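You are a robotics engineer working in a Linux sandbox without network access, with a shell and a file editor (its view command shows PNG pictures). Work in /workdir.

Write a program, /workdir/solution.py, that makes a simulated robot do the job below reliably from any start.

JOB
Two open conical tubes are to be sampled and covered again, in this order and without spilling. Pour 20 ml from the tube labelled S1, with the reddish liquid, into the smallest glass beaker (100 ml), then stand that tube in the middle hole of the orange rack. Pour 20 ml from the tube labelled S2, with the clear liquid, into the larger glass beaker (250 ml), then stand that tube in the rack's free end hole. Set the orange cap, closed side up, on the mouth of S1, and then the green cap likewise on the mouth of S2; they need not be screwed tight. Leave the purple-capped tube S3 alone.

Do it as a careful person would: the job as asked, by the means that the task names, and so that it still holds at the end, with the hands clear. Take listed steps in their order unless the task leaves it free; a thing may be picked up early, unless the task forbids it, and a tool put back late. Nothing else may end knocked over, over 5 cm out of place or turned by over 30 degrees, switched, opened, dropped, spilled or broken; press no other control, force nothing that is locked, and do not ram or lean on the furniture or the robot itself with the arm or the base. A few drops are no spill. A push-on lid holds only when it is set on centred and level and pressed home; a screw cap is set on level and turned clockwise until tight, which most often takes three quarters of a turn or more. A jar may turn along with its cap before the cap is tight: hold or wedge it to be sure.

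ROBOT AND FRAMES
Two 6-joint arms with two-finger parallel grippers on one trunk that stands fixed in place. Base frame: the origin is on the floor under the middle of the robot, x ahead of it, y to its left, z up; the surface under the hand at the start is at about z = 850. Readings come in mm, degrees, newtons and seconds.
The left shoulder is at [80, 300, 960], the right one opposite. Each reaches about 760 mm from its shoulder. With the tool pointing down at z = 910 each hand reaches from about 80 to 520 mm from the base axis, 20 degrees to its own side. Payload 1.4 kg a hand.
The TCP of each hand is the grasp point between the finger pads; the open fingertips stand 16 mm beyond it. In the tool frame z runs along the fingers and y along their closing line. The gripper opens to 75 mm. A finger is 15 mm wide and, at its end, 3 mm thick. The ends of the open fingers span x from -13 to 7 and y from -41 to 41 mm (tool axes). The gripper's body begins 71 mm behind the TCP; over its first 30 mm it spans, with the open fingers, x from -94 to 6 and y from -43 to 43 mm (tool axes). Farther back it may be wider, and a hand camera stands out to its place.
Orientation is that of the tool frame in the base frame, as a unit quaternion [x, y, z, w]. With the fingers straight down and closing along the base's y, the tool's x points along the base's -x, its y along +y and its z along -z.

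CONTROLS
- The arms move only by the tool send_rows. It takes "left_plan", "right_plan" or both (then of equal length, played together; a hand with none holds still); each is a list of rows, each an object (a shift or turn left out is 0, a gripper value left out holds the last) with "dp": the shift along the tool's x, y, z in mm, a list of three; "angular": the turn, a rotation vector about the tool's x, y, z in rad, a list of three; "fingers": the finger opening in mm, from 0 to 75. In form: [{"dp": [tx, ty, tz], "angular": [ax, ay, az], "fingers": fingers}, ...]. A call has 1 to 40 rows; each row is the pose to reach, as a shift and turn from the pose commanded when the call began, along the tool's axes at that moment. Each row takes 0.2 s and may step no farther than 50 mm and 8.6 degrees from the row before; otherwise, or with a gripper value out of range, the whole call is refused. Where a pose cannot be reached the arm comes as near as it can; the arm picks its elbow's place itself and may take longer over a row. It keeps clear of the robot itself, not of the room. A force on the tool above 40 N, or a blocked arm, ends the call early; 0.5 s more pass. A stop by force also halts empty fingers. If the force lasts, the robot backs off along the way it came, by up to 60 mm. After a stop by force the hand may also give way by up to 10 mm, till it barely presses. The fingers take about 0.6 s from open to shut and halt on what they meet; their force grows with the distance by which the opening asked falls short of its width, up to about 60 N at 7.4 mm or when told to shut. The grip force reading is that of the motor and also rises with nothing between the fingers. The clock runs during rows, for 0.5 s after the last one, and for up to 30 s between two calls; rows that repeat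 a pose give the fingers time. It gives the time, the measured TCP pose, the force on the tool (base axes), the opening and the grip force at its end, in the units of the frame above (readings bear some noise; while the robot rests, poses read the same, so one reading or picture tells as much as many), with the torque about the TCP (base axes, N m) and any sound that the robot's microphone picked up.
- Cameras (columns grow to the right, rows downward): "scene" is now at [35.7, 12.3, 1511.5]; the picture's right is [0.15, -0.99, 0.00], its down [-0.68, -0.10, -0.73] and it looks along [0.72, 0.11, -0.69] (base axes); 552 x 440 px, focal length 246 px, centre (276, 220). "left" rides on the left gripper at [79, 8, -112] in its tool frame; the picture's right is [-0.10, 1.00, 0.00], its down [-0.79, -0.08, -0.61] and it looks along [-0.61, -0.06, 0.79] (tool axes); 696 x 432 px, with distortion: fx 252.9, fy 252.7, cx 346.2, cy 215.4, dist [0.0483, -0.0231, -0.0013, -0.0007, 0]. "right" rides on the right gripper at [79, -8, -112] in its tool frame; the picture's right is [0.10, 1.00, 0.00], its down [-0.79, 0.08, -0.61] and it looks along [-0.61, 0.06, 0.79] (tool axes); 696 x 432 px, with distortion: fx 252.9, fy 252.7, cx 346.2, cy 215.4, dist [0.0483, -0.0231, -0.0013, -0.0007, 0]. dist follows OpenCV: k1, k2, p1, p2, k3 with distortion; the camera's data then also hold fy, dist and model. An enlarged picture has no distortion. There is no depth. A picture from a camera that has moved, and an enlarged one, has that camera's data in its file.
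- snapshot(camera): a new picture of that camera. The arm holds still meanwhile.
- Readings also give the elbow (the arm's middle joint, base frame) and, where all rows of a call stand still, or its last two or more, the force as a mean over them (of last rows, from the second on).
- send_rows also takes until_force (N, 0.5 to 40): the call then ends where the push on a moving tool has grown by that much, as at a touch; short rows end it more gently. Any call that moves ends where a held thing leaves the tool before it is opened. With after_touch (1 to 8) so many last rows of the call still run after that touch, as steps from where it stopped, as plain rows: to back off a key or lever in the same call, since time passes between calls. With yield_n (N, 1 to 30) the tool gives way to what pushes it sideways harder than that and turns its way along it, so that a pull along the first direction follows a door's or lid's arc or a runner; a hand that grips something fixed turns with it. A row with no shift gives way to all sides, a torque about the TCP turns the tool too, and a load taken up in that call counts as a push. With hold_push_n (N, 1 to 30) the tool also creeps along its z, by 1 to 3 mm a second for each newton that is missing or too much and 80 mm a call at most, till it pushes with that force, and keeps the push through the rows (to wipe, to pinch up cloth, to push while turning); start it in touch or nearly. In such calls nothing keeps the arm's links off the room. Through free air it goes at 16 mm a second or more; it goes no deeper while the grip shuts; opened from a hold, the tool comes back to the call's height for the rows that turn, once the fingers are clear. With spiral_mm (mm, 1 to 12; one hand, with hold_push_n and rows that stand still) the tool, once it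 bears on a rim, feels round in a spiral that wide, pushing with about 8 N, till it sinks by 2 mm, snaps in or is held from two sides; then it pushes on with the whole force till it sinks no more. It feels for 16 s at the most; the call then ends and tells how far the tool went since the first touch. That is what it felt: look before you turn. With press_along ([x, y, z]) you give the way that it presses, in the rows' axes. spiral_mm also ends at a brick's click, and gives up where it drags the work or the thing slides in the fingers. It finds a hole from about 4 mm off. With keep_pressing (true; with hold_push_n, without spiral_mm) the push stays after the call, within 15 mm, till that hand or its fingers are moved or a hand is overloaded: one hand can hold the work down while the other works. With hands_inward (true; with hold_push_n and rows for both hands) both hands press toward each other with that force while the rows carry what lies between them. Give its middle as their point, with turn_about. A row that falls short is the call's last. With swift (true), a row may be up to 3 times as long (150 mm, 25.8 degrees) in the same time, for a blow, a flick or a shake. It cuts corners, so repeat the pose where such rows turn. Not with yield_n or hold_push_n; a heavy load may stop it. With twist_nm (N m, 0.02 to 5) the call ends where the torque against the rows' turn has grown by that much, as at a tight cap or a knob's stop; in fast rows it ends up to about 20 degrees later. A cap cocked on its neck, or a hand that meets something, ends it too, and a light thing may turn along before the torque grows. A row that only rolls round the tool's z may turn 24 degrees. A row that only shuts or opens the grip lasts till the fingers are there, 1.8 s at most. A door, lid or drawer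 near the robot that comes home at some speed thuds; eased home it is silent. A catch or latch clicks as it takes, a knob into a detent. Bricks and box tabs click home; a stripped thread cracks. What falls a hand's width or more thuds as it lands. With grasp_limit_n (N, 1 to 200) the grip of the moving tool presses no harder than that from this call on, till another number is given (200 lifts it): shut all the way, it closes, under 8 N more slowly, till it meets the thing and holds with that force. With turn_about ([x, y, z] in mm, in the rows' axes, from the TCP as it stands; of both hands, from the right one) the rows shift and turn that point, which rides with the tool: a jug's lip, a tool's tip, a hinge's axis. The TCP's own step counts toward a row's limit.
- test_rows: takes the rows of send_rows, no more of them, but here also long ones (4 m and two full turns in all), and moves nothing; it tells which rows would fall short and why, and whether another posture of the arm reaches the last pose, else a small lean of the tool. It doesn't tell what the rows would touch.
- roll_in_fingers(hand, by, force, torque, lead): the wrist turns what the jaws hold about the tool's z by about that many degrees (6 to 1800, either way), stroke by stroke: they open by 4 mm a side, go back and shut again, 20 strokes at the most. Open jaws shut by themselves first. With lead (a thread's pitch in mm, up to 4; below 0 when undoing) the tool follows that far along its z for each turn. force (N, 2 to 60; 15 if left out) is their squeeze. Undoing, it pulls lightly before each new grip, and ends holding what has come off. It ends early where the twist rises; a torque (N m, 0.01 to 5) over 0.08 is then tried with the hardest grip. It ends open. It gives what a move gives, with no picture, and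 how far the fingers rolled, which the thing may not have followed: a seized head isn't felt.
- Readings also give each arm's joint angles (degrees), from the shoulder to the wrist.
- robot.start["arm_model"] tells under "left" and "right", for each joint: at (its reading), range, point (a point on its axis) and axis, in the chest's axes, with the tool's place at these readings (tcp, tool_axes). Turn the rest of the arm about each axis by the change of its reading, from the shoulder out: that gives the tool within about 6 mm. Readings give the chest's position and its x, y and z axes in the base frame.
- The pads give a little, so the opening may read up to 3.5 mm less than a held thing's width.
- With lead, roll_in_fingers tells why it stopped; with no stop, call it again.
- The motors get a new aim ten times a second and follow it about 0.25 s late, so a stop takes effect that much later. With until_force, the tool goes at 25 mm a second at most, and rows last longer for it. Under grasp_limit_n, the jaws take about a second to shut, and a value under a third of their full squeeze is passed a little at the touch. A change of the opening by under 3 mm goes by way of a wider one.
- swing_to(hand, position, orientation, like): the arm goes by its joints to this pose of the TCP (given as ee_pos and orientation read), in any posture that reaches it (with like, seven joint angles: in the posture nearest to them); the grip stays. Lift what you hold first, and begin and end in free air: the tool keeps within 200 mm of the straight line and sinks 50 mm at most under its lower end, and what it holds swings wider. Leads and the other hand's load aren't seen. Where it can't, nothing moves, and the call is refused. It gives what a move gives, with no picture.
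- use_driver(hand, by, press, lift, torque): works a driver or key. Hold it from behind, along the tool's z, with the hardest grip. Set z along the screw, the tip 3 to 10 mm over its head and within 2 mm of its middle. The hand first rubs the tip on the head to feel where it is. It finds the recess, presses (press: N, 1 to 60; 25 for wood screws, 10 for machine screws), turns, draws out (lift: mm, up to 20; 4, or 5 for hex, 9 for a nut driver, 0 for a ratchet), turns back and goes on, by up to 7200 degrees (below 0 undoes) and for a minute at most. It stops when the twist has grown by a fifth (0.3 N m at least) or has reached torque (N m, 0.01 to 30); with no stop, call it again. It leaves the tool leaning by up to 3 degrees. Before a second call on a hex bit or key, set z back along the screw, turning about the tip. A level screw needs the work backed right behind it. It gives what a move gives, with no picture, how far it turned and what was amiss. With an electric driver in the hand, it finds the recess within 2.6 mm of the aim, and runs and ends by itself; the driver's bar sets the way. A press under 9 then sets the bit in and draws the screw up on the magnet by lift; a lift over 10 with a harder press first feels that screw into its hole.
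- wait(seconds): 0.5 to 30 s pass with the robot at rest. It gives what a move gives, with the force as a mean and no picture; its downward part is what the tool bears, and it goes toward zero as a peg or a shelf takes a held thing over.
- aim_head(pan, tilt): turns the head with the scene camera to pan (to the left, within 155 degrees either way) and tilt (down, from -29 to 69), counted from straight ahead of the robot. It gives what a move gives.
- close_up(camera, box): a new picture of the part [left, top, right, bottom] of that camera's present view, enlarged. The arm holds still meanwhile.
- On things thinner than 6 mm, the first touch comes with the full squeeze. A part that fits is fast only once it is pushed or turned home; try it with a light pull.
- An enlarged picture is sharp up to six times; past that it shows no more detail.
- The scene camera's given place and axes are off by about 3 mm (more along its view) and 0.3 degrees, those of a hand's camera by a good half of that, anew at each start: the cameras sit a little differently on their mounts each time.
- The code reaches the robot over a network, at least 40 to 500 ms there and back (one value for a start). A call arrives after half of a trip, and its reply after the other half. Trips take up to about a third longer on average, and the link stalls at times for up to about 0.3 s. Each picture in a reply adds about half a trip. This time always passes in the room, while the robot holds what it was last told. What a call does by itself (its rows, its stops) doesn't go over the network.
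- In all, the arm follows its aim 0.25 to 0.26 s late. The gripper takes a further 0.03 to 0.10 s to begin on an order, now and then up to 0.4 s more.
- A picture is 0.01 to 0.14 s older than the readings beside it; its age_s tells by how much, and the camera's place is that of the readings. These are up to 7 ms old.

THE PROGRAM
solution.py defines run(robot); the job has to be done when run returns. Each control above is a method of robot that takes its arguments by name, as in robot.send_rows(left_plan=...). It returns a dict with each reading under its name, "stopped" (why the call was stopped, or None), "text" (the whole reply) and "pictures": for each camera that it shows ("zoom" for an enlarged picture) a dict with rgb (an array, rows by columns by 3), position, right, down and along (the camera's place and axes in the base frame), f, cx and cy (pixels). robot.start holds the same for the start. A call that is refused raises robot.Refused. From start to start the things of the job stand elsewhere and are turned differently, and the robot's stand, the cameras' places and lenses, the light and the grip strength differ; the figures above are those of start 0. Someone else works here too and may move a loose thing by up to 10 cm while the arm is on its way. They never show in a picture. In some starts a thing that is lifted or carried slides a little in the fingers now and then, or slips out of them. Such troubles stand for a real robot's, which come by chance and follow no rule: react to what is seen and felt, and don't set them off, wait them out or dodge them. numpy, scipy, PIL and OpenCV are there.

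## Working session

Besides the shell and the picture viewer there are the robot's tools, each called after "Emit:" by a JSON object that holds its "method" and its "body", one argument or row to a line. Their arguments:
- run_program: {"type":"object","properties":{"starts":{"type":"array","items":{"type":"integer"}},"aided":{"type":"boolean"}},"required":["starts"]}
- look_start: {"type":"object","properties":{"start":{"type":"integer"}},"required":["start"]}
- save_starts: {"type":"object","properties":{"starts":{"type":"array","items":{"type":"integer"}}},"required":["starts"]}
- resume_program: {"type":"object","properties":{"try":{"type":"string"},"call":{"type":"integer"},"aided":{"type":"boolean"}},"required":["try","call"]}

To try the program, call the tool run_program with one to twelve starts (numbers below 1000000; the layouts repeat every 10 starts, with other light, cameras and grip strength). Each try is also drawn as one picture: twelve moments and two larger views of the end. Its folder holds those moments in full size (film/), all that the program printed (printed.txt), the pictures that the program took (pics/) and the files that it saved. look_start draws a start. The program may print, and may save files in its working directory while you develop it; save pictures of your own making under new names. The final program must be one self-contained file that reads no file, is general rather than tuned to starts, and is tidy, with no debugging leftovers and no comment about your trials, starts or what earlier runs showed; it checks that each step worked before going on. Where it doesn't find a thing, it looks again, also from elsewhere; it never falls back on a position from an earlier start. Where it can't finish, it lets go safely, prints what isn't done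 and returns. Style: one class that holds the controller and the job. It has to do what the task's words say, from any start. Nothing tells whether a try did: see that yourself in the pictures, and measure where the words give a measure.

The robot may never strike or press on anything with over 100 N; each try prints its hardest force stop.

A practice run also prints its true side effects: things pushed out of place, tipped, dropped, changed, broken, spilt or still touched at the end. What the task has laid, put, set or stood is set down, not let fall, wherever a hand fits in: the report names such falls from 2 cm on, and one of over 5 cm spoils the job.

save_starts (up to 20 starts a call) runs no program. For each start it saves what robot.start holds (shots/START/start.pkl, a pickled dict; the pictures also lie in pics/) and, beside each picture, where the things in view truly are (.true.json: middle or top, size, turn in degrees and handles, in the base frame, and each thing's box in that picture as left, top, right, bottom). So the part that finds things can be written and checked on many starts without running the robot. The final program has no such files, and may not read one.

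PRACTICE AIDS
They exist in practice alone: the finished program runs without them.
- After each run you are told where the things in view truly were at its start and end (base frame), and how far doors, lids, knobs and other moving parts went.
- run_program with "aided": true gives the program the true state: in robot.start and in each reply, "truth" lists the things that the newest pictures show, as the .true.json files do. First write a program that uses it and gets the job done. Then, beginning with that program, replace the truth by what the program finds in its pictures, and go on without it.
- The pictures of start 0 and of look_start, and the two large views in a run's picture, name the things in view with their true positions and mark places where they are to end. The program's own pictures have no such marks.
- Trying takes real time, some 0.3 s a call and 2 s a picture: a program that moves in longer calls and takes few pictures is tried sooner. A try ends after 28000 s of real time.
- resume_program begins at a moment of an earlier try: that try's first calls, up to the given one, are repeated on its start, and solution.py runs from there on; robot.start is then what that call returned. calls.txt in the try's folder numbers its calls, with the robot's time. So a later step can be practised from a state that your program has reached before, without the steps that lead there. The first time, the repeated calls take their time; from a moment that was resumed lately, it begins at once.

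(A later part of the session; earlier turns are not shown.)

```bash
cd /workdir && cat dev/p4_plan.py dev/p3_arm.py
```

```text
    # ------------------------------------------------------------ planning

    def hole(self, name):
        """The pose of a tube that stands in its hole of the rack."""
        return self.rack @ pose((0, HOLES[name], RACK_FLOOR))

    def posts(self, skip=()):
        """The things as upright cylinders: x, y, radius and the height of the top."""
        return ([(*place(frame)[:2], SHAPES[name].radius + 0.5, BENCH + SHAPES[name].height)
                 for name, frame in self.loose.items() if name not in skip]
                + [(*place(self.hole(name))[:2], CAP_RADIUS, BENCH + 123) for name in self.racked if name not in skip])

    def room(self, hand, tools, opening, skip=(), hold=None):
        """For each pose, the least gap in mm between the arm, with the tube it holds, and the things."""
        q = self.joints_for(hand, tools)
        reach = joint_room(q)
        balls = hand_balls(hand, opening)
        if hold is not None:
            balls = np.vstack([balls, np.column_stack([carry(hold, tube_balls()[:, :3]), tube_balls()[:, 3]])])
        middles, radii = arm_balls(hand, tools, np.nan_to_num(q))
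        points, radii = np.concatenate([carry(tools, balls[:, :3]), middles], -2), np.r_[balls[:, 3], radii]
        gap = (gaps(points, self.posts(skip), self.rack) - radii).min(-1)
        return np.where(reach < 3, -100, np.minimum(gap, 4 * reach))

    def bearing(self, hand, point):
        away = point - arm_base(hand)
        return np.degrees(np.arctan2(away[1], away[0]))

    def plan_reach(self, hand, point, hold, opening, skip, entry=np.eye(4), depth=0, offsets=np.arange(-60, 61, 5.0)):
        """The best way to face a thing that comes down to a point, tilted as in entry, and sinks some depth upright.

        Gives its worth and the tool's pose at the point.
        """
        way = np.concatenate([pose(np.linspace(0, CLEAR - point[2], 6)[:, None] * Z, entry[:3, :3]),
                              pose(np.linspace(0, -depth, 3)[:, None] * Z)])
        tools = pose(point, turn(Z, self.bearing(hand, point) + offsets)) @ way[:, None] @ inverse(hold)
        worth = np.minimum(self.room(hand, tools, opening, skip).min(0), 22) - 0.06 * np.abs(offsets)
        return worth.max(), tools[0, worth.argmax()]

    def plan_pick(self, name, point):
        """The best way to take a thing at a point: its worth, the hand, the grip and the tool's pose."""
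        plans = []
        for rank, grip in enumerate(TUBE_GRIPS if name in HOLES else CAP_GRIPS):
            for hand in SIDE:
                worth, tool = self.plan_reach(hand, point, grip.hold, grip.opening, [name])
                plans.append((min(worth, 6) + 0.02 * SIDE[hand] * point[1] - 3 * rank, worth, hand, grip, tool))
        return max(plans, key=lambda plan: plan[0])[1:]

    def plan_pour(self, hand, name, beaker, hold):
        """The best way to pour into a beaker: its worth, and the spot, retreat, yaw and side for pouring_poses."""
        rim = carry(self.loose[beaker], SHAPES[beaker].height * Z)
        back = (arm_base(hand) - rim) * [1, 1, 0]
        retreat = unit(back) * max(0, np.linalg.norm(back) - 520) + (TRAVEL + TUBE_HEIGHT - GRIP_HEIGHT - rim[2]) * Z
        offsets, best = np.arange(-48, 49, 8.0), (-np.inf, None)
        yaws = self.bearing(hand, rim) + offsets
        for side in (-72, -64, -56, -48, 48, 56, 64, 72):
            dry = stream_gap(hand, hold, side)
            for height in (20, 28, 38, 50):
                ways = [(rim + height * Z, retreat - height * Z, yaw, side) for yaw in yaws]
                tools = np.array([pouring_poses(hold, *way, TILTS) for way in ways])
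                room = np.minimum(self.room(hand, tools, 2 * TUBE_RADIUS, [name, beaker], hold).min(1),
                                  self.room(hand, tools, 2 * TUBE_RADIUS, [name], hold).min(1) + 8)
                worth = np.minimum(room, 18) - 0.04 * np.abs(offsets) - 0.15 * (height - 20) - 1.5 * max(0, 11 - dry)
                if worth.max() > best[0]:
                    best = worth.max(), ways[worth.argmax()]
        return best

    def plan_watch(self, hand, point, yaw):
        """A pose from which a free hand sees a point over the rack, heading as nearly as it can along yaw."""
        yaws = np.arange(-100, 101, 5.0)
        tools = pose(point * [1, 1, 0] + (BENCH + 205) * Z - turn(Z, yaws) @ (135 * X), heading(yaws, 50))
        worth = np.minimum(joint_room(self.joints_for(hand, tools)), 12) - 0.1 * np.abs(yaws - yaw)
        return tools[worth.argmax()]

    def plan_peek(self, hand, point, yaw):
        """A steep pose just above a thing on the bench from which the hand sees it whole, heading nearly along yaw."""
        grid = np.meshgrid(np.linspace(yaw, self.bearing(hand, point), 7), range(60, 35, -2))
        yaws, pitches = (part.ravel() for part in grid)
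        tools = pose(point + 148 * Z - (20 + 5 * (60 - pitches[:, None])) * (turn(Z, yaws) @ X), heading(yaws, pitches))
        room = joint_room(self.joints_for(hand, np.array([tools, raised(tools)]))).min(0)
        return tools[(20 * np.minimum(room, 4) + pitches - 0.3 * np.abs(yaws - yaw)).argmax()]


class Trouble(Exception):
    """A step that did not work out."""


class Job:
    def __init__(self, robot):
        self.robot, self.reading = robot, robot.start
        self.views = {name: make_view(picture) for name, picture in robot.start["pictures"].items()}
        self.arms = {hand: self.new_arm(hand) for hand in SIDE}
        self.rack = None
        self.loose = {}                 # name: pose, of what stands on the bench
        self.seen = {}                  # name: the latest pictures of it from above
        self.origins = {}               # name: the place that it was taken from
        self.full = {}                  # name: the ml in a tube before pouring
        self.racked = {"S3"}            # the tubes in the rack
        self.capped = {}                # name of a cap that is on its tube: the hand that set it there

    # ------------------------------------------------------------ the arms' true poses

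    def new_arm(self, hand):
        """What is known of an arm. errors: joint offsets, base shift, camera shift and camera turn."""
        q = self.joints(hand)
        read = pose(self.reading[hand + "_ee_pos"], Rotation.from_quat(self.reading[hand + "_orientation"]).as_matrix())
        return SimpleNamespace(start=q, aim=q, slack=np.zeros(6), lead=np.array([-FRICTION, FRICTION]),
                               errors=np.zeros(15), sightings=[], mount=inverse(read) @ self.views[hand].frame,
                               load=None, hold=None, grip=TUBE_GRIPS[0], way=None)

    def joints(self, hand):
        """The joint readings, made finer by the tool's position, which is read with more digits."""
        q = np.array(self.reading[hand + "_joint angles"], float)[[0, 1, 3, 4, 5, 6]]
        if hand == "left":
            q = q * [-1, 1, 1, 1, -1, -1] + [0, 0, 0, 0, 180, 0]
        places = place(tool_pose(hand, q + 0.01 * np.eye(7, 6, -1)))
        slopes, miss = (places[1:] - places[0]) / 0.01, self.reading[hand + "_ee_pos"] - places[0]
        return q + slopes @ np.linalg.solve(slopes.T @ slopes + 4 * np.eye(3), miss)

    def true_pose(self, hand, q, slack, errors):
        return shifted(tool_pose(hand, q + errors[:6] + sag(q) + slack), errors[6:9])

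    def tool(self, hand):
        return self.true_pose(hand, self.joints(hand), self.arms[hand].slack, self.arms[hand].errors)

    def joints_for(self, hand, tool):
        """The joint readings at which the tool truly has this pose."""
        errors = self.arms[hand].errors
        q = joint_angles(hand, shifted(tool, -errors[6:9])) - errors[:6]
        return q - sag(q)

    def mount(self, hand, errors):
        return shifted(self.arms[hand].mount, errors[9:12]) @ from_step(np.r_[0, 0, 0, errors[12:]])

    def learn_arm(self, hand):
        """Fits the arm's errors to all that its camera has seen of the rack."""
        arm = self.arms[hand]
        q, slack, seen, root = (np.array(part) for part in zip(*arm.sightings))

        def misses(errors):
            racks = self.true_pose(hand, q, slack, errors) @ self.mount(hand, errors) @ seen
            steps = to_step(inverse(racks) @ self.rack)
            at_start = place(self.true_pose(hand, arm.start, 0, errors) - tool_pose(hand, arm.start))
            return np.r_[np.einsum("nij,ni->nj", root, steps).ravel(), errors[:6] / [0.7, 0.7, 0.7, 3, 2, 3],
                         at_start / [6, 6, 3], errors[9:12] / 1.7, errors[12:] / 0.2]

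        for _ in range(4):
            miss = misses(arm.errors)
            slopes = np.column_stack([(misses(arm.errors + 1e-3 * axis) - miss) / 1e-3 for axis in np.eye(15)])
            arm.errors = arm.errors - np.linalg.lstsq(slopes, miss, rcond=None)[0]

    def sight_rack(self, hand):
        """Finds the rack in the hand's camera and learns from it where the hand truly is."""
        arm, view = self.arms[hand], self.look(hand)
        guess = self.rack if len(arm.sightings) > 1 else swivel_onto_rack(view, self.rack, 4 if arm.sightings else 9)
        fit = fit_rack(view, guess, [15, 15, 15, 4, 4, 4], 10)
        if fit and fit.share > 0.4:
            lever = np.eye(6)
            lever[:3, 3:] = np.radians(np.cross(np.eye(3), carry(inverse(fit.frame), place(view.frame))))
            noise = inverse(fit.weight + 1e-4 * np.eye(6)) + lever @ np.diag([0.5] * 3 + [0.1] * 3) ** 2 @ lever.T
            root = np.linalg.cholesky(inverse(noise))
            arm.sightings.append((self.joints(hand), arm.slack, inverse(view.frame) @ fit.frame, root))
            self.learn_arm(hand)

    def calibrate(self, hand):
        """Shows the rack to the hand's camera from six poses, and makes sure that it has stayed in place."""
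        arm, side = self.arms[hand], SIDE[hand]
        for _ in range(3):
            rack, arm.sightings = self.rack, []
            for x, y, z, yaw, pitch, roll in ((-110, 130, 190, 0, 62, 0), (-70, 60, 190, -25, 66, -35),
                                              (-40, 100, 230, 0, 45, -70), (-130, 90, 190, 10, 30, 0),
                                              (-90, 130, 220, -10, 40, 65), (-90, 110, 210, 15, 45, 0)):
                point = place(rack) + [x, side * y, z]
                tool = pose(point, heading(self.bearing(hand, point) + side * yaw, pitch, side * roll))
                if self.reaches(hand, tool):
                    self.move(hand, tool)
                    self.sight_rack(hand)
            self.park(hand)
            self.find_rack()
            if len(arm.sightings) >= 4 and np.linalg.norm(place(self.rack) - place(rack)) < 2:
                return
        raise Trouble(f"the {hand} hand's camera does not make out the rack")

    # ------------------------------------------------------------ moving

    def play(self, hand, aims, fingers=None, **options):
        """Sends the arm through these joint aims, one to a row."""
        arm = self.arms[hand]
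        aims = in_short_steps(hand, arm.aim, aims)
        for part in np.split(aims, range(40, len(aims), 40)):
            steps = to_step(inverse(tool_pose(hand, arm.aim)) @ tool_pose(hand, part))
            rows = [{"dp": step[:3].tolist(), "angular": np.radians(step[3:]).tolist()} for step in steps]
            if fingers is not None:
                rows[0]["fingers"] = float(fingers)
            before = self.joints(hand)
            self.reading = self.robot.send_rows(**{hand + "_plan": rows}, **options)
            went_back = np.abs(np.diff([arm.aim, *part], axis=0)).sum(0) > np.abs(part[-1] - arm.aim) + 0.6
            arm.aim, q = part[-1], self.joints(hand)
            arm.slack = np.clip(np.where(went_back, q - arm.aim, arm.slack + before - q), -BACKLASH, BACKLASH)
            if self.reading["stopped"] or np.abs(q - arm.aim).max() > 6:
                arm.aim = q
                raise Trouble(f"the {hand} arm stopped short ({self.reading['stopped']})")
            if arm.load and not self.holds(hand, arm.load):
                lost, arm.load = arm.load, None
                raise Trouble(f"{lost} slips out of the fingers")

    def reaches(self, hand, tools, margin=0):
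        return joint_room(self.joints_for(hand, tools)).min() > margin

    def follow(self, hand, tools, fingers=None):
        """Moves the tool through true poses, with each joint's aim ahead by what its friction takes."""
        if not self.reaches(hand, tools):
            raise Trouble(f"a pose is out of the {hand} arm's reach")
        arm, now = self.arms[hand], self.joints(hand)
        aims, mark, way = [], self.joints_for(hand, self.tool(hand)), np.zeros(6)
        for q in self.joints_for(hand, tools):
            moving = np.abs(q - mark) > 0.07
            way, mark = np.where(moving, np.sign(q - mark), way), np.where(moving, q, mark)
            aims.append(np.where(way == 0, arm.aim, q + np.where(way > 0, arm.lead[1], arm.lead[0]) + way * BACKLASH))
        self.play(hand, aims + aims[-1:], fingers)
        lead, moved = arm.aim - self.joints(hand), (self.joints(hand) - now) * way > 0.25
        for joint in np.flatnonzero(moved):
            known = arm.lead[int(way[joint] > 0)]
            known[joint] += 0.5 * np.clip(lead[joint] - known[joint], -0.3, 0.3)

    def move(self, hand, target, mm=30, degrees=6, fingers=None):
        self.follow(hand, between(self.tool(hand), target, mm, degrees), fingers)

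    def slopes(self, hand, point):
        """How a point that rides with the tool moves for one degree of each joint."""
        places = carry(tool_pose(hand, self.joints(hand) + 0.01 * np.eye(7, 6, -1)), [point])[:, 0]
        return (places[1:] - places[0]) / 0.01

    def nudge(self, hand, turns, rows=2):
        """Turns some joints a little; the others get aims at which their friction holds them still."""
        arm, q = self.arms[hand], self.joints(hand)
        (back, forth), lead = arm.lead, arm.aim - q
        lead = np.select([turns > 0, turns < 0], [np.maximum(lead, forth) + arm.slack + BACKLASH,
                                                  np.minimum(lead, back) + arm.slack - BACKLASH], (back + forth) / 2)
        self.play(hand, np.linspace(arm.aim, q + turns + lead, rows)[1:].tolist() + [q + turns + lead])

    def settle(self, hand, target, point=(0, 0, 0), mm=1.0):
        """Brings a point that rides with the tool to where a target pose has it.

        The joints stick and slip, so as few as can do it take part: one each for sideways, up and ahead.
        """
        for attempt in range(10):
            miss, slopes = carry(target, point) - carry(self.tool(hand), point), self.slopes(hand, point)
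            if np.linalg.norm(miss * [1, 1, 0.6]) < mm * (1 + attempt / 15):
                return
            for sideways in (PAN, YAW, ROLL):
                used = [sideways, SHOULDER, PITCH]
                turns = np.linalg.solve(slopes[used].T, miss)
                if abs(turns[0]) > 0.33:
                    break
            worthwhile = np.abs(turns) * np.linalg.norm(slopes[used], axis=1) > 0.55 * mm
            self.nudge(hand, (np.clip(turns, -1.5, 1.5) * worthwhile) @ np.eye(6)[used])

    def dip(self, hand, point, mm):
        """Lowers a point that rides with the tool by the shoulder alone, which keeps it on its line."""
        self.nudge(hand, np.eye(6)[SHOULDER] * mm / -self.slopes(hand, point)[SHOULDER, 2], 3 + int(mm / 2))

    def tip(self, hand, start, stop, step):
        """Tilts the held tube along the arm's way of pouring."""
        arm, tilts = self.arms[hand], np.linspace(start, stop, 2 + int(abs(stop - start) / step))[1:]
        self.follow(hand, pouring_poses(arm.hold, *arm.way, tilts))

    def rise(self, hand, mm=15):
        """Up to the height at which hand and load clear everything: straight, or back along the way of pouring."""
        arm = self.arms[hand]
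        if arm.way:
            self.tip(hand, lean(self.tool(hand) @ arm.hold), 0, 4)
            arm.way = None
        if place(self.tool(hand))[2] < arm.grip.travel - 18:
            self.move(hand, raised(self.tool(hand), arm.grip.travel), mm)

    def park(self, hand):
        self.rise(hand)
        self.move(hand, pose((345, 340 * SIDE[hand], TRAVEL), heading(0, 56)), 25 if self.arms[hand].load else 35)

    def withdraw(self):
        """Takes both hands up and out of the way, an empty one first."""
        for hand in SIDE:
            self.rise(hand, 8)
        for hand in sorted(SIDE, key=lambda hand: bool(self.arms[hand].load)):
            self.park(hand)

    def set_fingers(self, hand, opening, **options):
        self.play(hand, [self.arms[hand].aim] * 4, opening, **options)

    def holds(self, hand, name):
        return abs(self.reading[hand + "_grip_width"] + 1 - 2 * SHAPES[name].radius) < 4

    # ------------------------------------------------------------ looking

    def look(self, camera, around=None, margin=0.2):
        """A picture with the camera's true pose; enlarged to the points in around, if there are any."""
        wide = self.views[camera]
        if camera in SIDE:
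            wide.frame = self.tool(camera) @ self.mount(camera, self.arms[camera].errors)
        if around is None:
            view = self.views[camera] = make_view(self.robot.snapshot(camera=camera)["pictures"][camera])
        else:
            size, pixels = np.array(wide.rgb.shape[1::-1]), project(wide, around)
            half = size * np.clip((np.ptp(pixels, axis=0) / size).max() * (1 + margin), 1 / 6, 0.95) / 2
            middle = np.clip((pixels.min(0) + pixels.max(0)) / 2, half, size - half)
            part = np.r_[middle - half, middle + half].round().astype(int).tolist()
            view = make_view(self.robot.close_up(camera=camera, box=part)["pictures"]["zoom"], wide.bench)
        if camera in SIDE:
            view.frame = wide.frame
        return view

    def find_rack(self):
        """Finds the rack with the head's camera. Its y points from the end with S3 to the other."""
        for pan in (None, 12, -12, 0):
            if pan is not None:
                self.reading = self.robot.aim_head(pan=pan, tilt=48)
            known = self.rack if pan is None else None
            guess = rough_rack(self.look("scene")) if known is None else known
            if guess is None:
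                continue
            view = self.look("scene", carry(guess, box((-36, -110, 0), (36, 110, 120))))
            fit = fit_rack(view, guess, [15, 15, 0.01, 0.01, 0.01, 10], 25 if known is None else 8)
            if fit and fit.share > (0.4 if known is None else 0.56):
                ends = [fit.frame, fit.frame @ pose(rotation=turn(Z, 180))]
                cap = pose((0, HOLES["S3"], RACK_FLOOR + TUBE_HEIGHT - 9))
                self.rack = max(ends, key=lambda end: home_in([view], PURPLE_CAP, end @ cap, SLIDE, 8)[1])
                return
        raise Trouble("the rack is not to be seen")

    def spot(self, camera, name, frame, ways=SLIDE, reach=12, plain=0.5):
        """A picture that shows a thing plainly near a pose, with its pose there as found; else None."""
        shape = SHAPES[name]
        view = self.look(camera, extent(shape, frame), 0.4)
        view.found, score = home_in([view], shape, frame, ways, reach)
        return view if score > plain else None

    def hunt(self, camera, views, name):
        """Searches pictures of the bench for a thing, looks closer and notes its place. Tells whether it is there."""
        def taken(spots):
            return gaps(spots + Z, self.posts([name]), self.rack) < SHAPES[name].radius - 6

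        frame, score = max((search(view, SHAPES[name], taken) for view in views), key=lambda found: found[1])
        view = score > 0.25 and self.spot(camera, name, frame, plain=0.45)
        if view:
            self.loose[name], self.seen[name] = view.found, [view]
        return bool(view)

    def survey(self, needed=None):
        """Brings the places of all things up to date. For one that is needed now the hands' cameras search too."""
        self.find_rack()
        views = [self.look("scene", box((345, y - 150, BENCH), (720, y + 150, BENCH + 80)), 0) for y in (-170, 0, 170)]
        away = [arm.load for arm in self.arms.values()] + [*self.racked, *self.capped]
        before, self.loose = self.loose, {}
        for name in (name for name in SHAPES if name not in away):
            if name in before and name != needed and max(
                    home_in([view], SHAPES[name], before[name], SLIDE, 4)[1] for view in views) > 0.65:
                self.loose[name] = before[name]
            elif not self.hunt("scene", views, name) and name in before and name != needed:
                self.loose[name] = before[name]
        for hand, y in [(hand, y) for y in (170, 270) for hand in SIDE]:
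            if needed and needed not in self.loose:
                self.move(hand, pose((400, y * SIDE[hand], TRAVEL + 30), heading(-10 * SIDE[hand], 62)), 20)
                self.hunt(hand, [self.look(hand)], needed)
                self.park(hand)
        if needed and needed not in self.loose:
            raise Trouble(f"{needed} is not to be seen")
```

```bash
cd /workdir && cat dev/p1_geom.py dev/p2b_plan.py
```

```text
"""Samples two conical tubes into beakers, stands them in the rack and covers them.

The head's camera finds the things by their outlines. The rack, whose shape is known, serves as a gauge from which
each arm learns its true pose. The dose is poured in portions, with the level in the tube read after each of them.
Tubes and caps are set down under the cameras of both hands, which then check that they sit. Lengths are in mm and
angles in degrees.
"""
from types import SimpleNamespace

import cv2
import numpy as np
from scipy.ndimage import gaussian_filter1d
from scipy.spatial.transform import Rotation
from scipy.stats import theilslopes

X, Y, Z = np.eye(3)
BENCH = 850.0
WORK_AREA = np.array([[300.0, -420.0], [790.0, 420.0]])
SIDE, OTHER = {"left": 1, "right": -1}, {"left": "right", "right": "left"}

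# The arm. Joint angles are counted for both arms as for the right one.
PAN, SHOULDER, PITCH, YAW, ROLL = 0, 1, 3, 4, 5
JOINT_MIN = np.array([-140, -88, 2, -88, 2, -118.0])
JOINT_MAX = np.array([140, 118, 175, 88, 178, 118.0])
UPPER_ARM, FOREARM, WRIST = 264.0, np.array([245.0, 0, 60]), 74.0
TCP_FROM_WRIST = np.array([44.0, 0, 166.3])
TOOL_AHEAD = np.array([[0, 0, 1], [0, 1, 0], [-1, 0, 0.0]])
FRICTION = np.array([0.25, 0.6, 0.55, 0.35, 0.3, 0.3])
BACKLASH = np.array([0.13, 0.035, 0.01, 0.01, 0.09, 0.02])


# ---------------------------------------------------------------- poses (4 x 4 matrices)

def unit(v):
    return v / (np.linalg.norm(v, axis=-1, keepdims=True) + 1e-12)


def turn(axis, degrees):
    """Rotation matrices about one axis."""
    vectors = np.radians(np.asarray(degrees, float))[..., None] * unit(np.asarray(axis, float))
    return Rotation.from_rotvec(vectors.reshape(-1, 3)).as_matrix().reshape(vectors.shape + (3,))


def pose(position=(0, 0, 0), rotation=np.eye(3)):
    position, rotation = np.asarray(position, float), np.asarray(rotation, float)
    result = np.zeros(np.broadcast_shapes(position.shape[:-1], rotation.shape[:-2]) + (4, 4))
    result[..., :3, :3], result[..., :3, 3], result[..., 3, 3] = rotation, position, 1
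    return result


def place(frame):
    return frame[..., :3, 3]


def inverse(frame):
    return np.linalg.inv(frame)


def carry(frame, points):
    """Points given in a frame, in the axes that the frame is given in."""
    return np.asarray(points, float) @ np.swapaxes(frame[..., :3, :3], -1, -2) + (
        place(frame) if frame.ndim == 2 else place(frame)[..., None, :])


def shifted(frame, shift):
    return pose(shift) @ frame


def from_step(step):
    """The pose for a shift in mm and a rotation vector in degrees."""
    return pose(step[..., :3], Rotation.from_rotvec(np.radians(step[..., 3:])).as_matrix())


def to_step(frame):
    return np.concatenate([place(frame), np.degrees(Rotation.from_matrix(frame[..., :3, :3]).as_rotvec())], -1)


def upright(frame):
    """The same pose, turned by as little as makes its z point up."""
    return pose(place(frame), Rotation.align_vectors([Z], [frame[:3, 2]])[0].as_matrix() @ frame[:3, :3])


def lean(frame):
    return np.degrees(np.arccos(min(1, frame[2, 2])))


def heading(yaw, pitch, roll=0.0):
    """Tool orientation with the fingers turned left by yaw and down by pitch."""
    return turn(Z, yaw) @ turn(Y, pitch) @ turn(X, roll) @ TOOL_AHEAD


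def yaw_of(tool):
    return np.degrees(np.arctan2(tool[..., 1, 2], tool[..., 0, 2]))


def between(start, end, mm, degrees):
    """Poses on the straight way from start to end, eased at both ends, in steps no longer than given."""
    shift = place(end) - place(start)
    spin = to_step(inverse(start) @ end)[3:]
    steps = max(np.linalg.norm(shift) / mm, np.linalg.norm(spin) / degrees)
    count = int(np.ceil(steps)) + (2 if steps > 1.5 else 0)
    speed = np.minimum(1, np.minimum(np.arange(count) + 0.5, np.arange(count)[::-1] + 0.5) / 2) if count else np.ones(1)
    share = (np.cumsum(speed) / speed.sum())[:, None]
    return pose(place(start) + share * shift,
                start[:3, :3] @ Rotation.from_rotvec(np.radians(share * spin)).as_matrix())


# ---------------------------------------------------------------- kinematics

def arm_base(hand):
    return np.array([60.0, 300.0 * SIDE[hand], 960.0])


def tool_pose(hand, q):
    q = np.asarray(q, float)
    axes = turn(Z, q[..., 0])
    point = arm_base(hand) + 20 * axes[..., 0]
    axes = axes @ turn(Y, q[..., 1])
    point = point + UPPER_ARM * axes[..., 2]
    axes = axes @ turn(Y, q[..., 2] - 90)
    point = point + axes @ FOREARM
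    axes = axes @ turn(Y, q[..., 3])
    point = point + WRIST * axes[..., 0]
    axes = axes @ turn(Z, 90 - q[..., 4]) @ turn(X, q[..., 5]) @ TOOL_AHEAD
    return pose(point + axes @ TCP_FROM_WRIST, axes)


def joint_angles(hand, tool):
    """The elbow-up joint angles for tool poses; not a number where they are too far away."""
    wrist = place(tool) - tool[..., :3, :3] @ TCP_FROM_WRIST - arm_base(hand)
    pan = np.arctan2(wrist[..., 1], wrist[..., 0])
    axes = turn(Z, -np.degrees(pan)) @ tool[..., :3, :3] @ TOOL_AHEAD.T
    yaw = np.arcsin(np.clip(axes[..., 1, 0], -1, 1))
    pitch = np.arctan2(-axes[..., 2, 0], axes[..., 0, 0])
    roll = np.arctan2(-axes[..., 1, 2], axes[..., 1, 1])
    out = np.hypot(wrist[..., 0], wrist[..., 1]) - 20 - WRIST * np.cos(pitch)
    up = wrist[..., 2] + WRIST * np.sin(pitch)
    forearm = np.linalg.norm(FOREARM)
    cosine = (out ** 2 + up ** 2 - UPPER_ARM ** 2 - forearm ** 2) / (2 * UPPER_ARM * forearm)
    bend = np.arccos(np.where(np.abs(cosine) < 1, cosine, np.nan))
    shoulder = np.arctan2(out, up) - np.arctan2(forearm * np.sin(bend), UPPER_ARM + forearm * np.cos(bend))
    elbow = bend + np.arctan2(FOREARM[2], FOREARM[0])
    return np.degrees(np.stack([pan, shoulder, elbow, pitch - shoulder - elbow + np.pi / 2, np.pi / 2 - yaw, roll], -1))


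def in_short_steps(hand, start, aims):
    """Joint aims with more put in between wherever the tool would step farther than one row may."""
    path = np.vstack([start, aims])
    steps = to_step(inverse(tool_pose(hand, path[:-1])) @ tool_pose(hand, path[1:]))
    counts = 1 + (np.linalg.norm(steps.reshape(-1, 2, 3), axis=2) // [46, 8]).max(1).astype(int)
    return np.vstack([np.linspace(a, b, count + 1)[1:] for a, b, count in zip(path, path[1:], counts)])


def joint_room(q):
    """Degrees left to the nearest joint limit or to the stretched elbow."""
    room = np.minimum(q - JOINT_MIN, JOINT_MAX - q).min(-1)
    return np.nan_to_num(np.minimum(room, (q[..., 2] - 22) / 4), nan=-90)


def sag(q):
    """How far the joints give under the arm's weight, beyond what their motors read."""
    upper, fore, wrist = np.radians([q[..., 1], q[..., 1] + q[..., 2] - 90, q[..., 1] + q[..., 2] + q[..., 3] - 90])
    give = np.zeros(q.shape)
    give[..., 1] = 0.43 * np.sin(upper) + 0.24 * np.cos(fore)
    give[..., 3] = 0.55 * np.cos(wrist)
    return give


# ---------------------------------------------------------------- room for the arm

CLEAR, GRIP_HEIGHT = BENCH + 143, 72.0
TRAVEL = CLEAR + GRIP_HEIGHT
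FINGERTIP, RELEASE = np.array([7.0, 0, 16]), 18.0


def raised(tool, height=TRAVEL):
    return shifted(tool, (height - place(tool)[..., 2:]) * Z)


def hand_balls(hand, opening):
    """Balls (x, y, z, radius, in the tool frame) that cover the fingers, the gripper and its camera."""
    balls = [(x, y, -80, 10) for x in np.linspace(-86, -2, 6) for y in np.linspace(-33, 33, 5)]
    balls += [(-44, 0, z, 31) for z in (-105, -135)] + [(-84, 0, -102, 16), (79, 8 * SIDE[hand], -112, 19)]
    balls += [(x, 6 * SIDE[hand], -122, 12) for x in (0, 20, 40, 58)]
    for s in (-1, 1):
        for z, thick in ((13, 2), (2, 3.5), (-10, 6), (-23, 8.5), (-36, 11), (-50, 13), (-64, 13)):
            far = -78 if z < -55 else -8 + 0.65 * (z - 16) + thick / 2
            balls += [(x, s * (opening / 2 + thick + (16 - z) / 25), z, thick + 1)
                      for x in np.linspace(far, 7 - thick, 2 + int(-far / 14))]
    return np.array(balls, float)


def tube_balls():
    return np.array([(0, 0, z, TUBE_RADIUS + 1) for z in np.linspace(8, TUBE_HEIGHT - 7, 9)])


def arm_balls(hand, tools, q):
    """Middles and radii of balls that cover the wrist and the forearm."""
    wrist = place(tools) - tools[..., :3, :3] @ TCP_FROM_WRIST
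    pan, upper, pitch = (np.radians(a)[..., None] for a in (q[..., 0], q[..., 1], q[..., 1:4].sum(-1) - 90))
    out = np.cos(pan) * X + np.sin(pan) * Y
    joint = wrist - WRIST * (np.cos(pitch) * out - np.sin(pitch) * Z)
    motor = wrist + 45 * (np.sin(pitch) * out + np.cos(pitch) * Z)
    elbow = arm_base(hand) + 20 * out + UPPER_ARM * (np.sin(upper) * out + np.cos(upper) * Z)
    middles = [wrist, motor, (wrist + joint) / 2] + [joint + share * (elbow - joint) for share in (0, 0.2, 0.4, 0.6)]
    return np.stack(middles, -2), np.array([40, 42, 45, 52, 50, 50, 50.0])


def gaps(points, posts, rack):
    """The distance from points to the nearest of the rack and some upright cylinders (x, y, radius, top)."""
    def outside(parts):
        return np.linalg.norm(np.maximum(parts, 0), axis=-1) + np.minimum(parts.max(-1), 0)

    local = (points - place(rack)) @ rack[:3, :3]
    nearest = outside(np.abs(local) - [33, 110, RACK_TOP])
    for x, y, radius, top in posts:
        across = np.hypot(points[..., 0] - x, points[..., 1] - y) - radius
        nearest = np.minimum(nearest, outside(np.stack([across, points[..., 2] - top], -1)))
    return nearest


def held_at(pitch, point, height):
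    """The pose in the tool frame of an upright thing whose axis passes a point of the fingers at some height."""
    return inverse(pose(height * Z - heading(0, pitch) @ point, heading(0, pitch)))


# How things are taken: the hold, the opening, the squeeze, the ways in which they are searched from above, the heights
# at which the hand looks again on its way down, how far it trusts those looks (ahead, aside, up), and the height at
# which it carries them. entry is their pose over the opening that they are set in or on: the fit is close, so they
# come with one edge low, which hooks the rim; they are level again when they have sunk by sink.
# The first grip of each list is the usual one. The others serve where a thing is far off or hemmed in.
TUBE_GRIPS = [SimpleNamespace(hold=held_at(pitch, (-3, 0, 0), GRIP_HEIGHT), opening=opening, force=55, ways=SLIDE,
                              looks=(0,), trust=np.array([0.25, 1, 0.25]), travel=TRAVEL,
                              entry=pose((-2.2, 0, 6), turn(Y, 8)), sink=9)
              for pitch, opening in ((28, 70), (28, 50), (20, 50))]
CAP_GRIPS = [SimpleNamespace(hold=held_at(pitch, (4.9, 0, 17.3), 2.2), opening=opening, force=15, ways=SHIFT,
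                             looks=(25, 6), trust=np.ones(3), travel=CLEAR + 20,
                             entry=pose((-2.6, 0, 7), turn(Y, -10)), sink=5)
             for pitch, opening in ((58, 64), (66, 50), (50, 50))]

# Pouring. The liquid clings to the lip, so it only starts to run at CLING degrees past the tilt at which it stops.
# A portion of up to DAB ml is therefore dabbed out: the tube goes that much farther, and straight back.
DOSE, ML_PER_DEGREE, CLING, DAB = 20.0, 2.3, 1.5, 4.8
READY_TILT, TILTS = 56, (0, 15, 30, 42, 52, 60, 66, 72, 78, 83, 88)


def brim_tilt(ml):
    """The tilt at which a tube stops running with so many ml left in it."""
    return 91.2 - ml / ML_PER_DEGREE


def change(before, after):
    """How far, in mm, the ends of a tube have moved between two poses."""
    ends = [0 * Z, TUBE_HEIGHT * Z]
    return np.linalg.norm(carry(after, ends) - carry(before, ends), axis=1).max()


def pouring_poses(hold, spot, retreat, yaw, side, tilts):
    """Tool poses that tilt a held tube, with its lip over a spot and the fingers' heading at yaw.

    side is the direction round the tube, from its x, in which it is tipped. Short of the tilt at which pouring
    can begin the lip is away from the spot, up to the whole retreat when the tube is upright.
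    """
    tilts = np.asarray(tilts, float)
    out = turn(Z, side) @ X
    tipped = turn(np.cross(Z, out), tilts)
    fingers = tipped @ hold[2, :3]
    tipped = turn(Z, yaw - np.degrees(np.arctan2(fingers[:, 1], fingers[:, 0]))) @ tipped
    away = np.cos(np.radians(np.minimum(tilts / 66, 1) * 90))[:, None] ** 2 * retreat
    lip = TUBE_RADIUS * out + TUBE_HEIGHT * Z
    flow = unit((tipped @ (out + Z)) * [1, 1, 0])
    return pose(spot + away - 5 * flow - tipped @ lip, tipped) @ inverse(hold)


def stream_gap(hand, hold, side):
    """How near to the fingers the stream runs when a held tube is tipped to that side."""
    out = turn(Z, side) @ X
    down = np.sin(np.radians(78)) * out - np.cos(np.radians(78)) * Z
    stream = carry(hold, TUBE_RADIUS * out + TUBE_HEIGHT * Z + np.arange(0, 60, 3)[:, None] * down)
    balls = hand_balls(hand, 2 * TUBE_RADIUS)
    return (np.linalg.norm(stream[:, None] - balls[:, :3], axis=-1) - balls[:, 3]).min()
```

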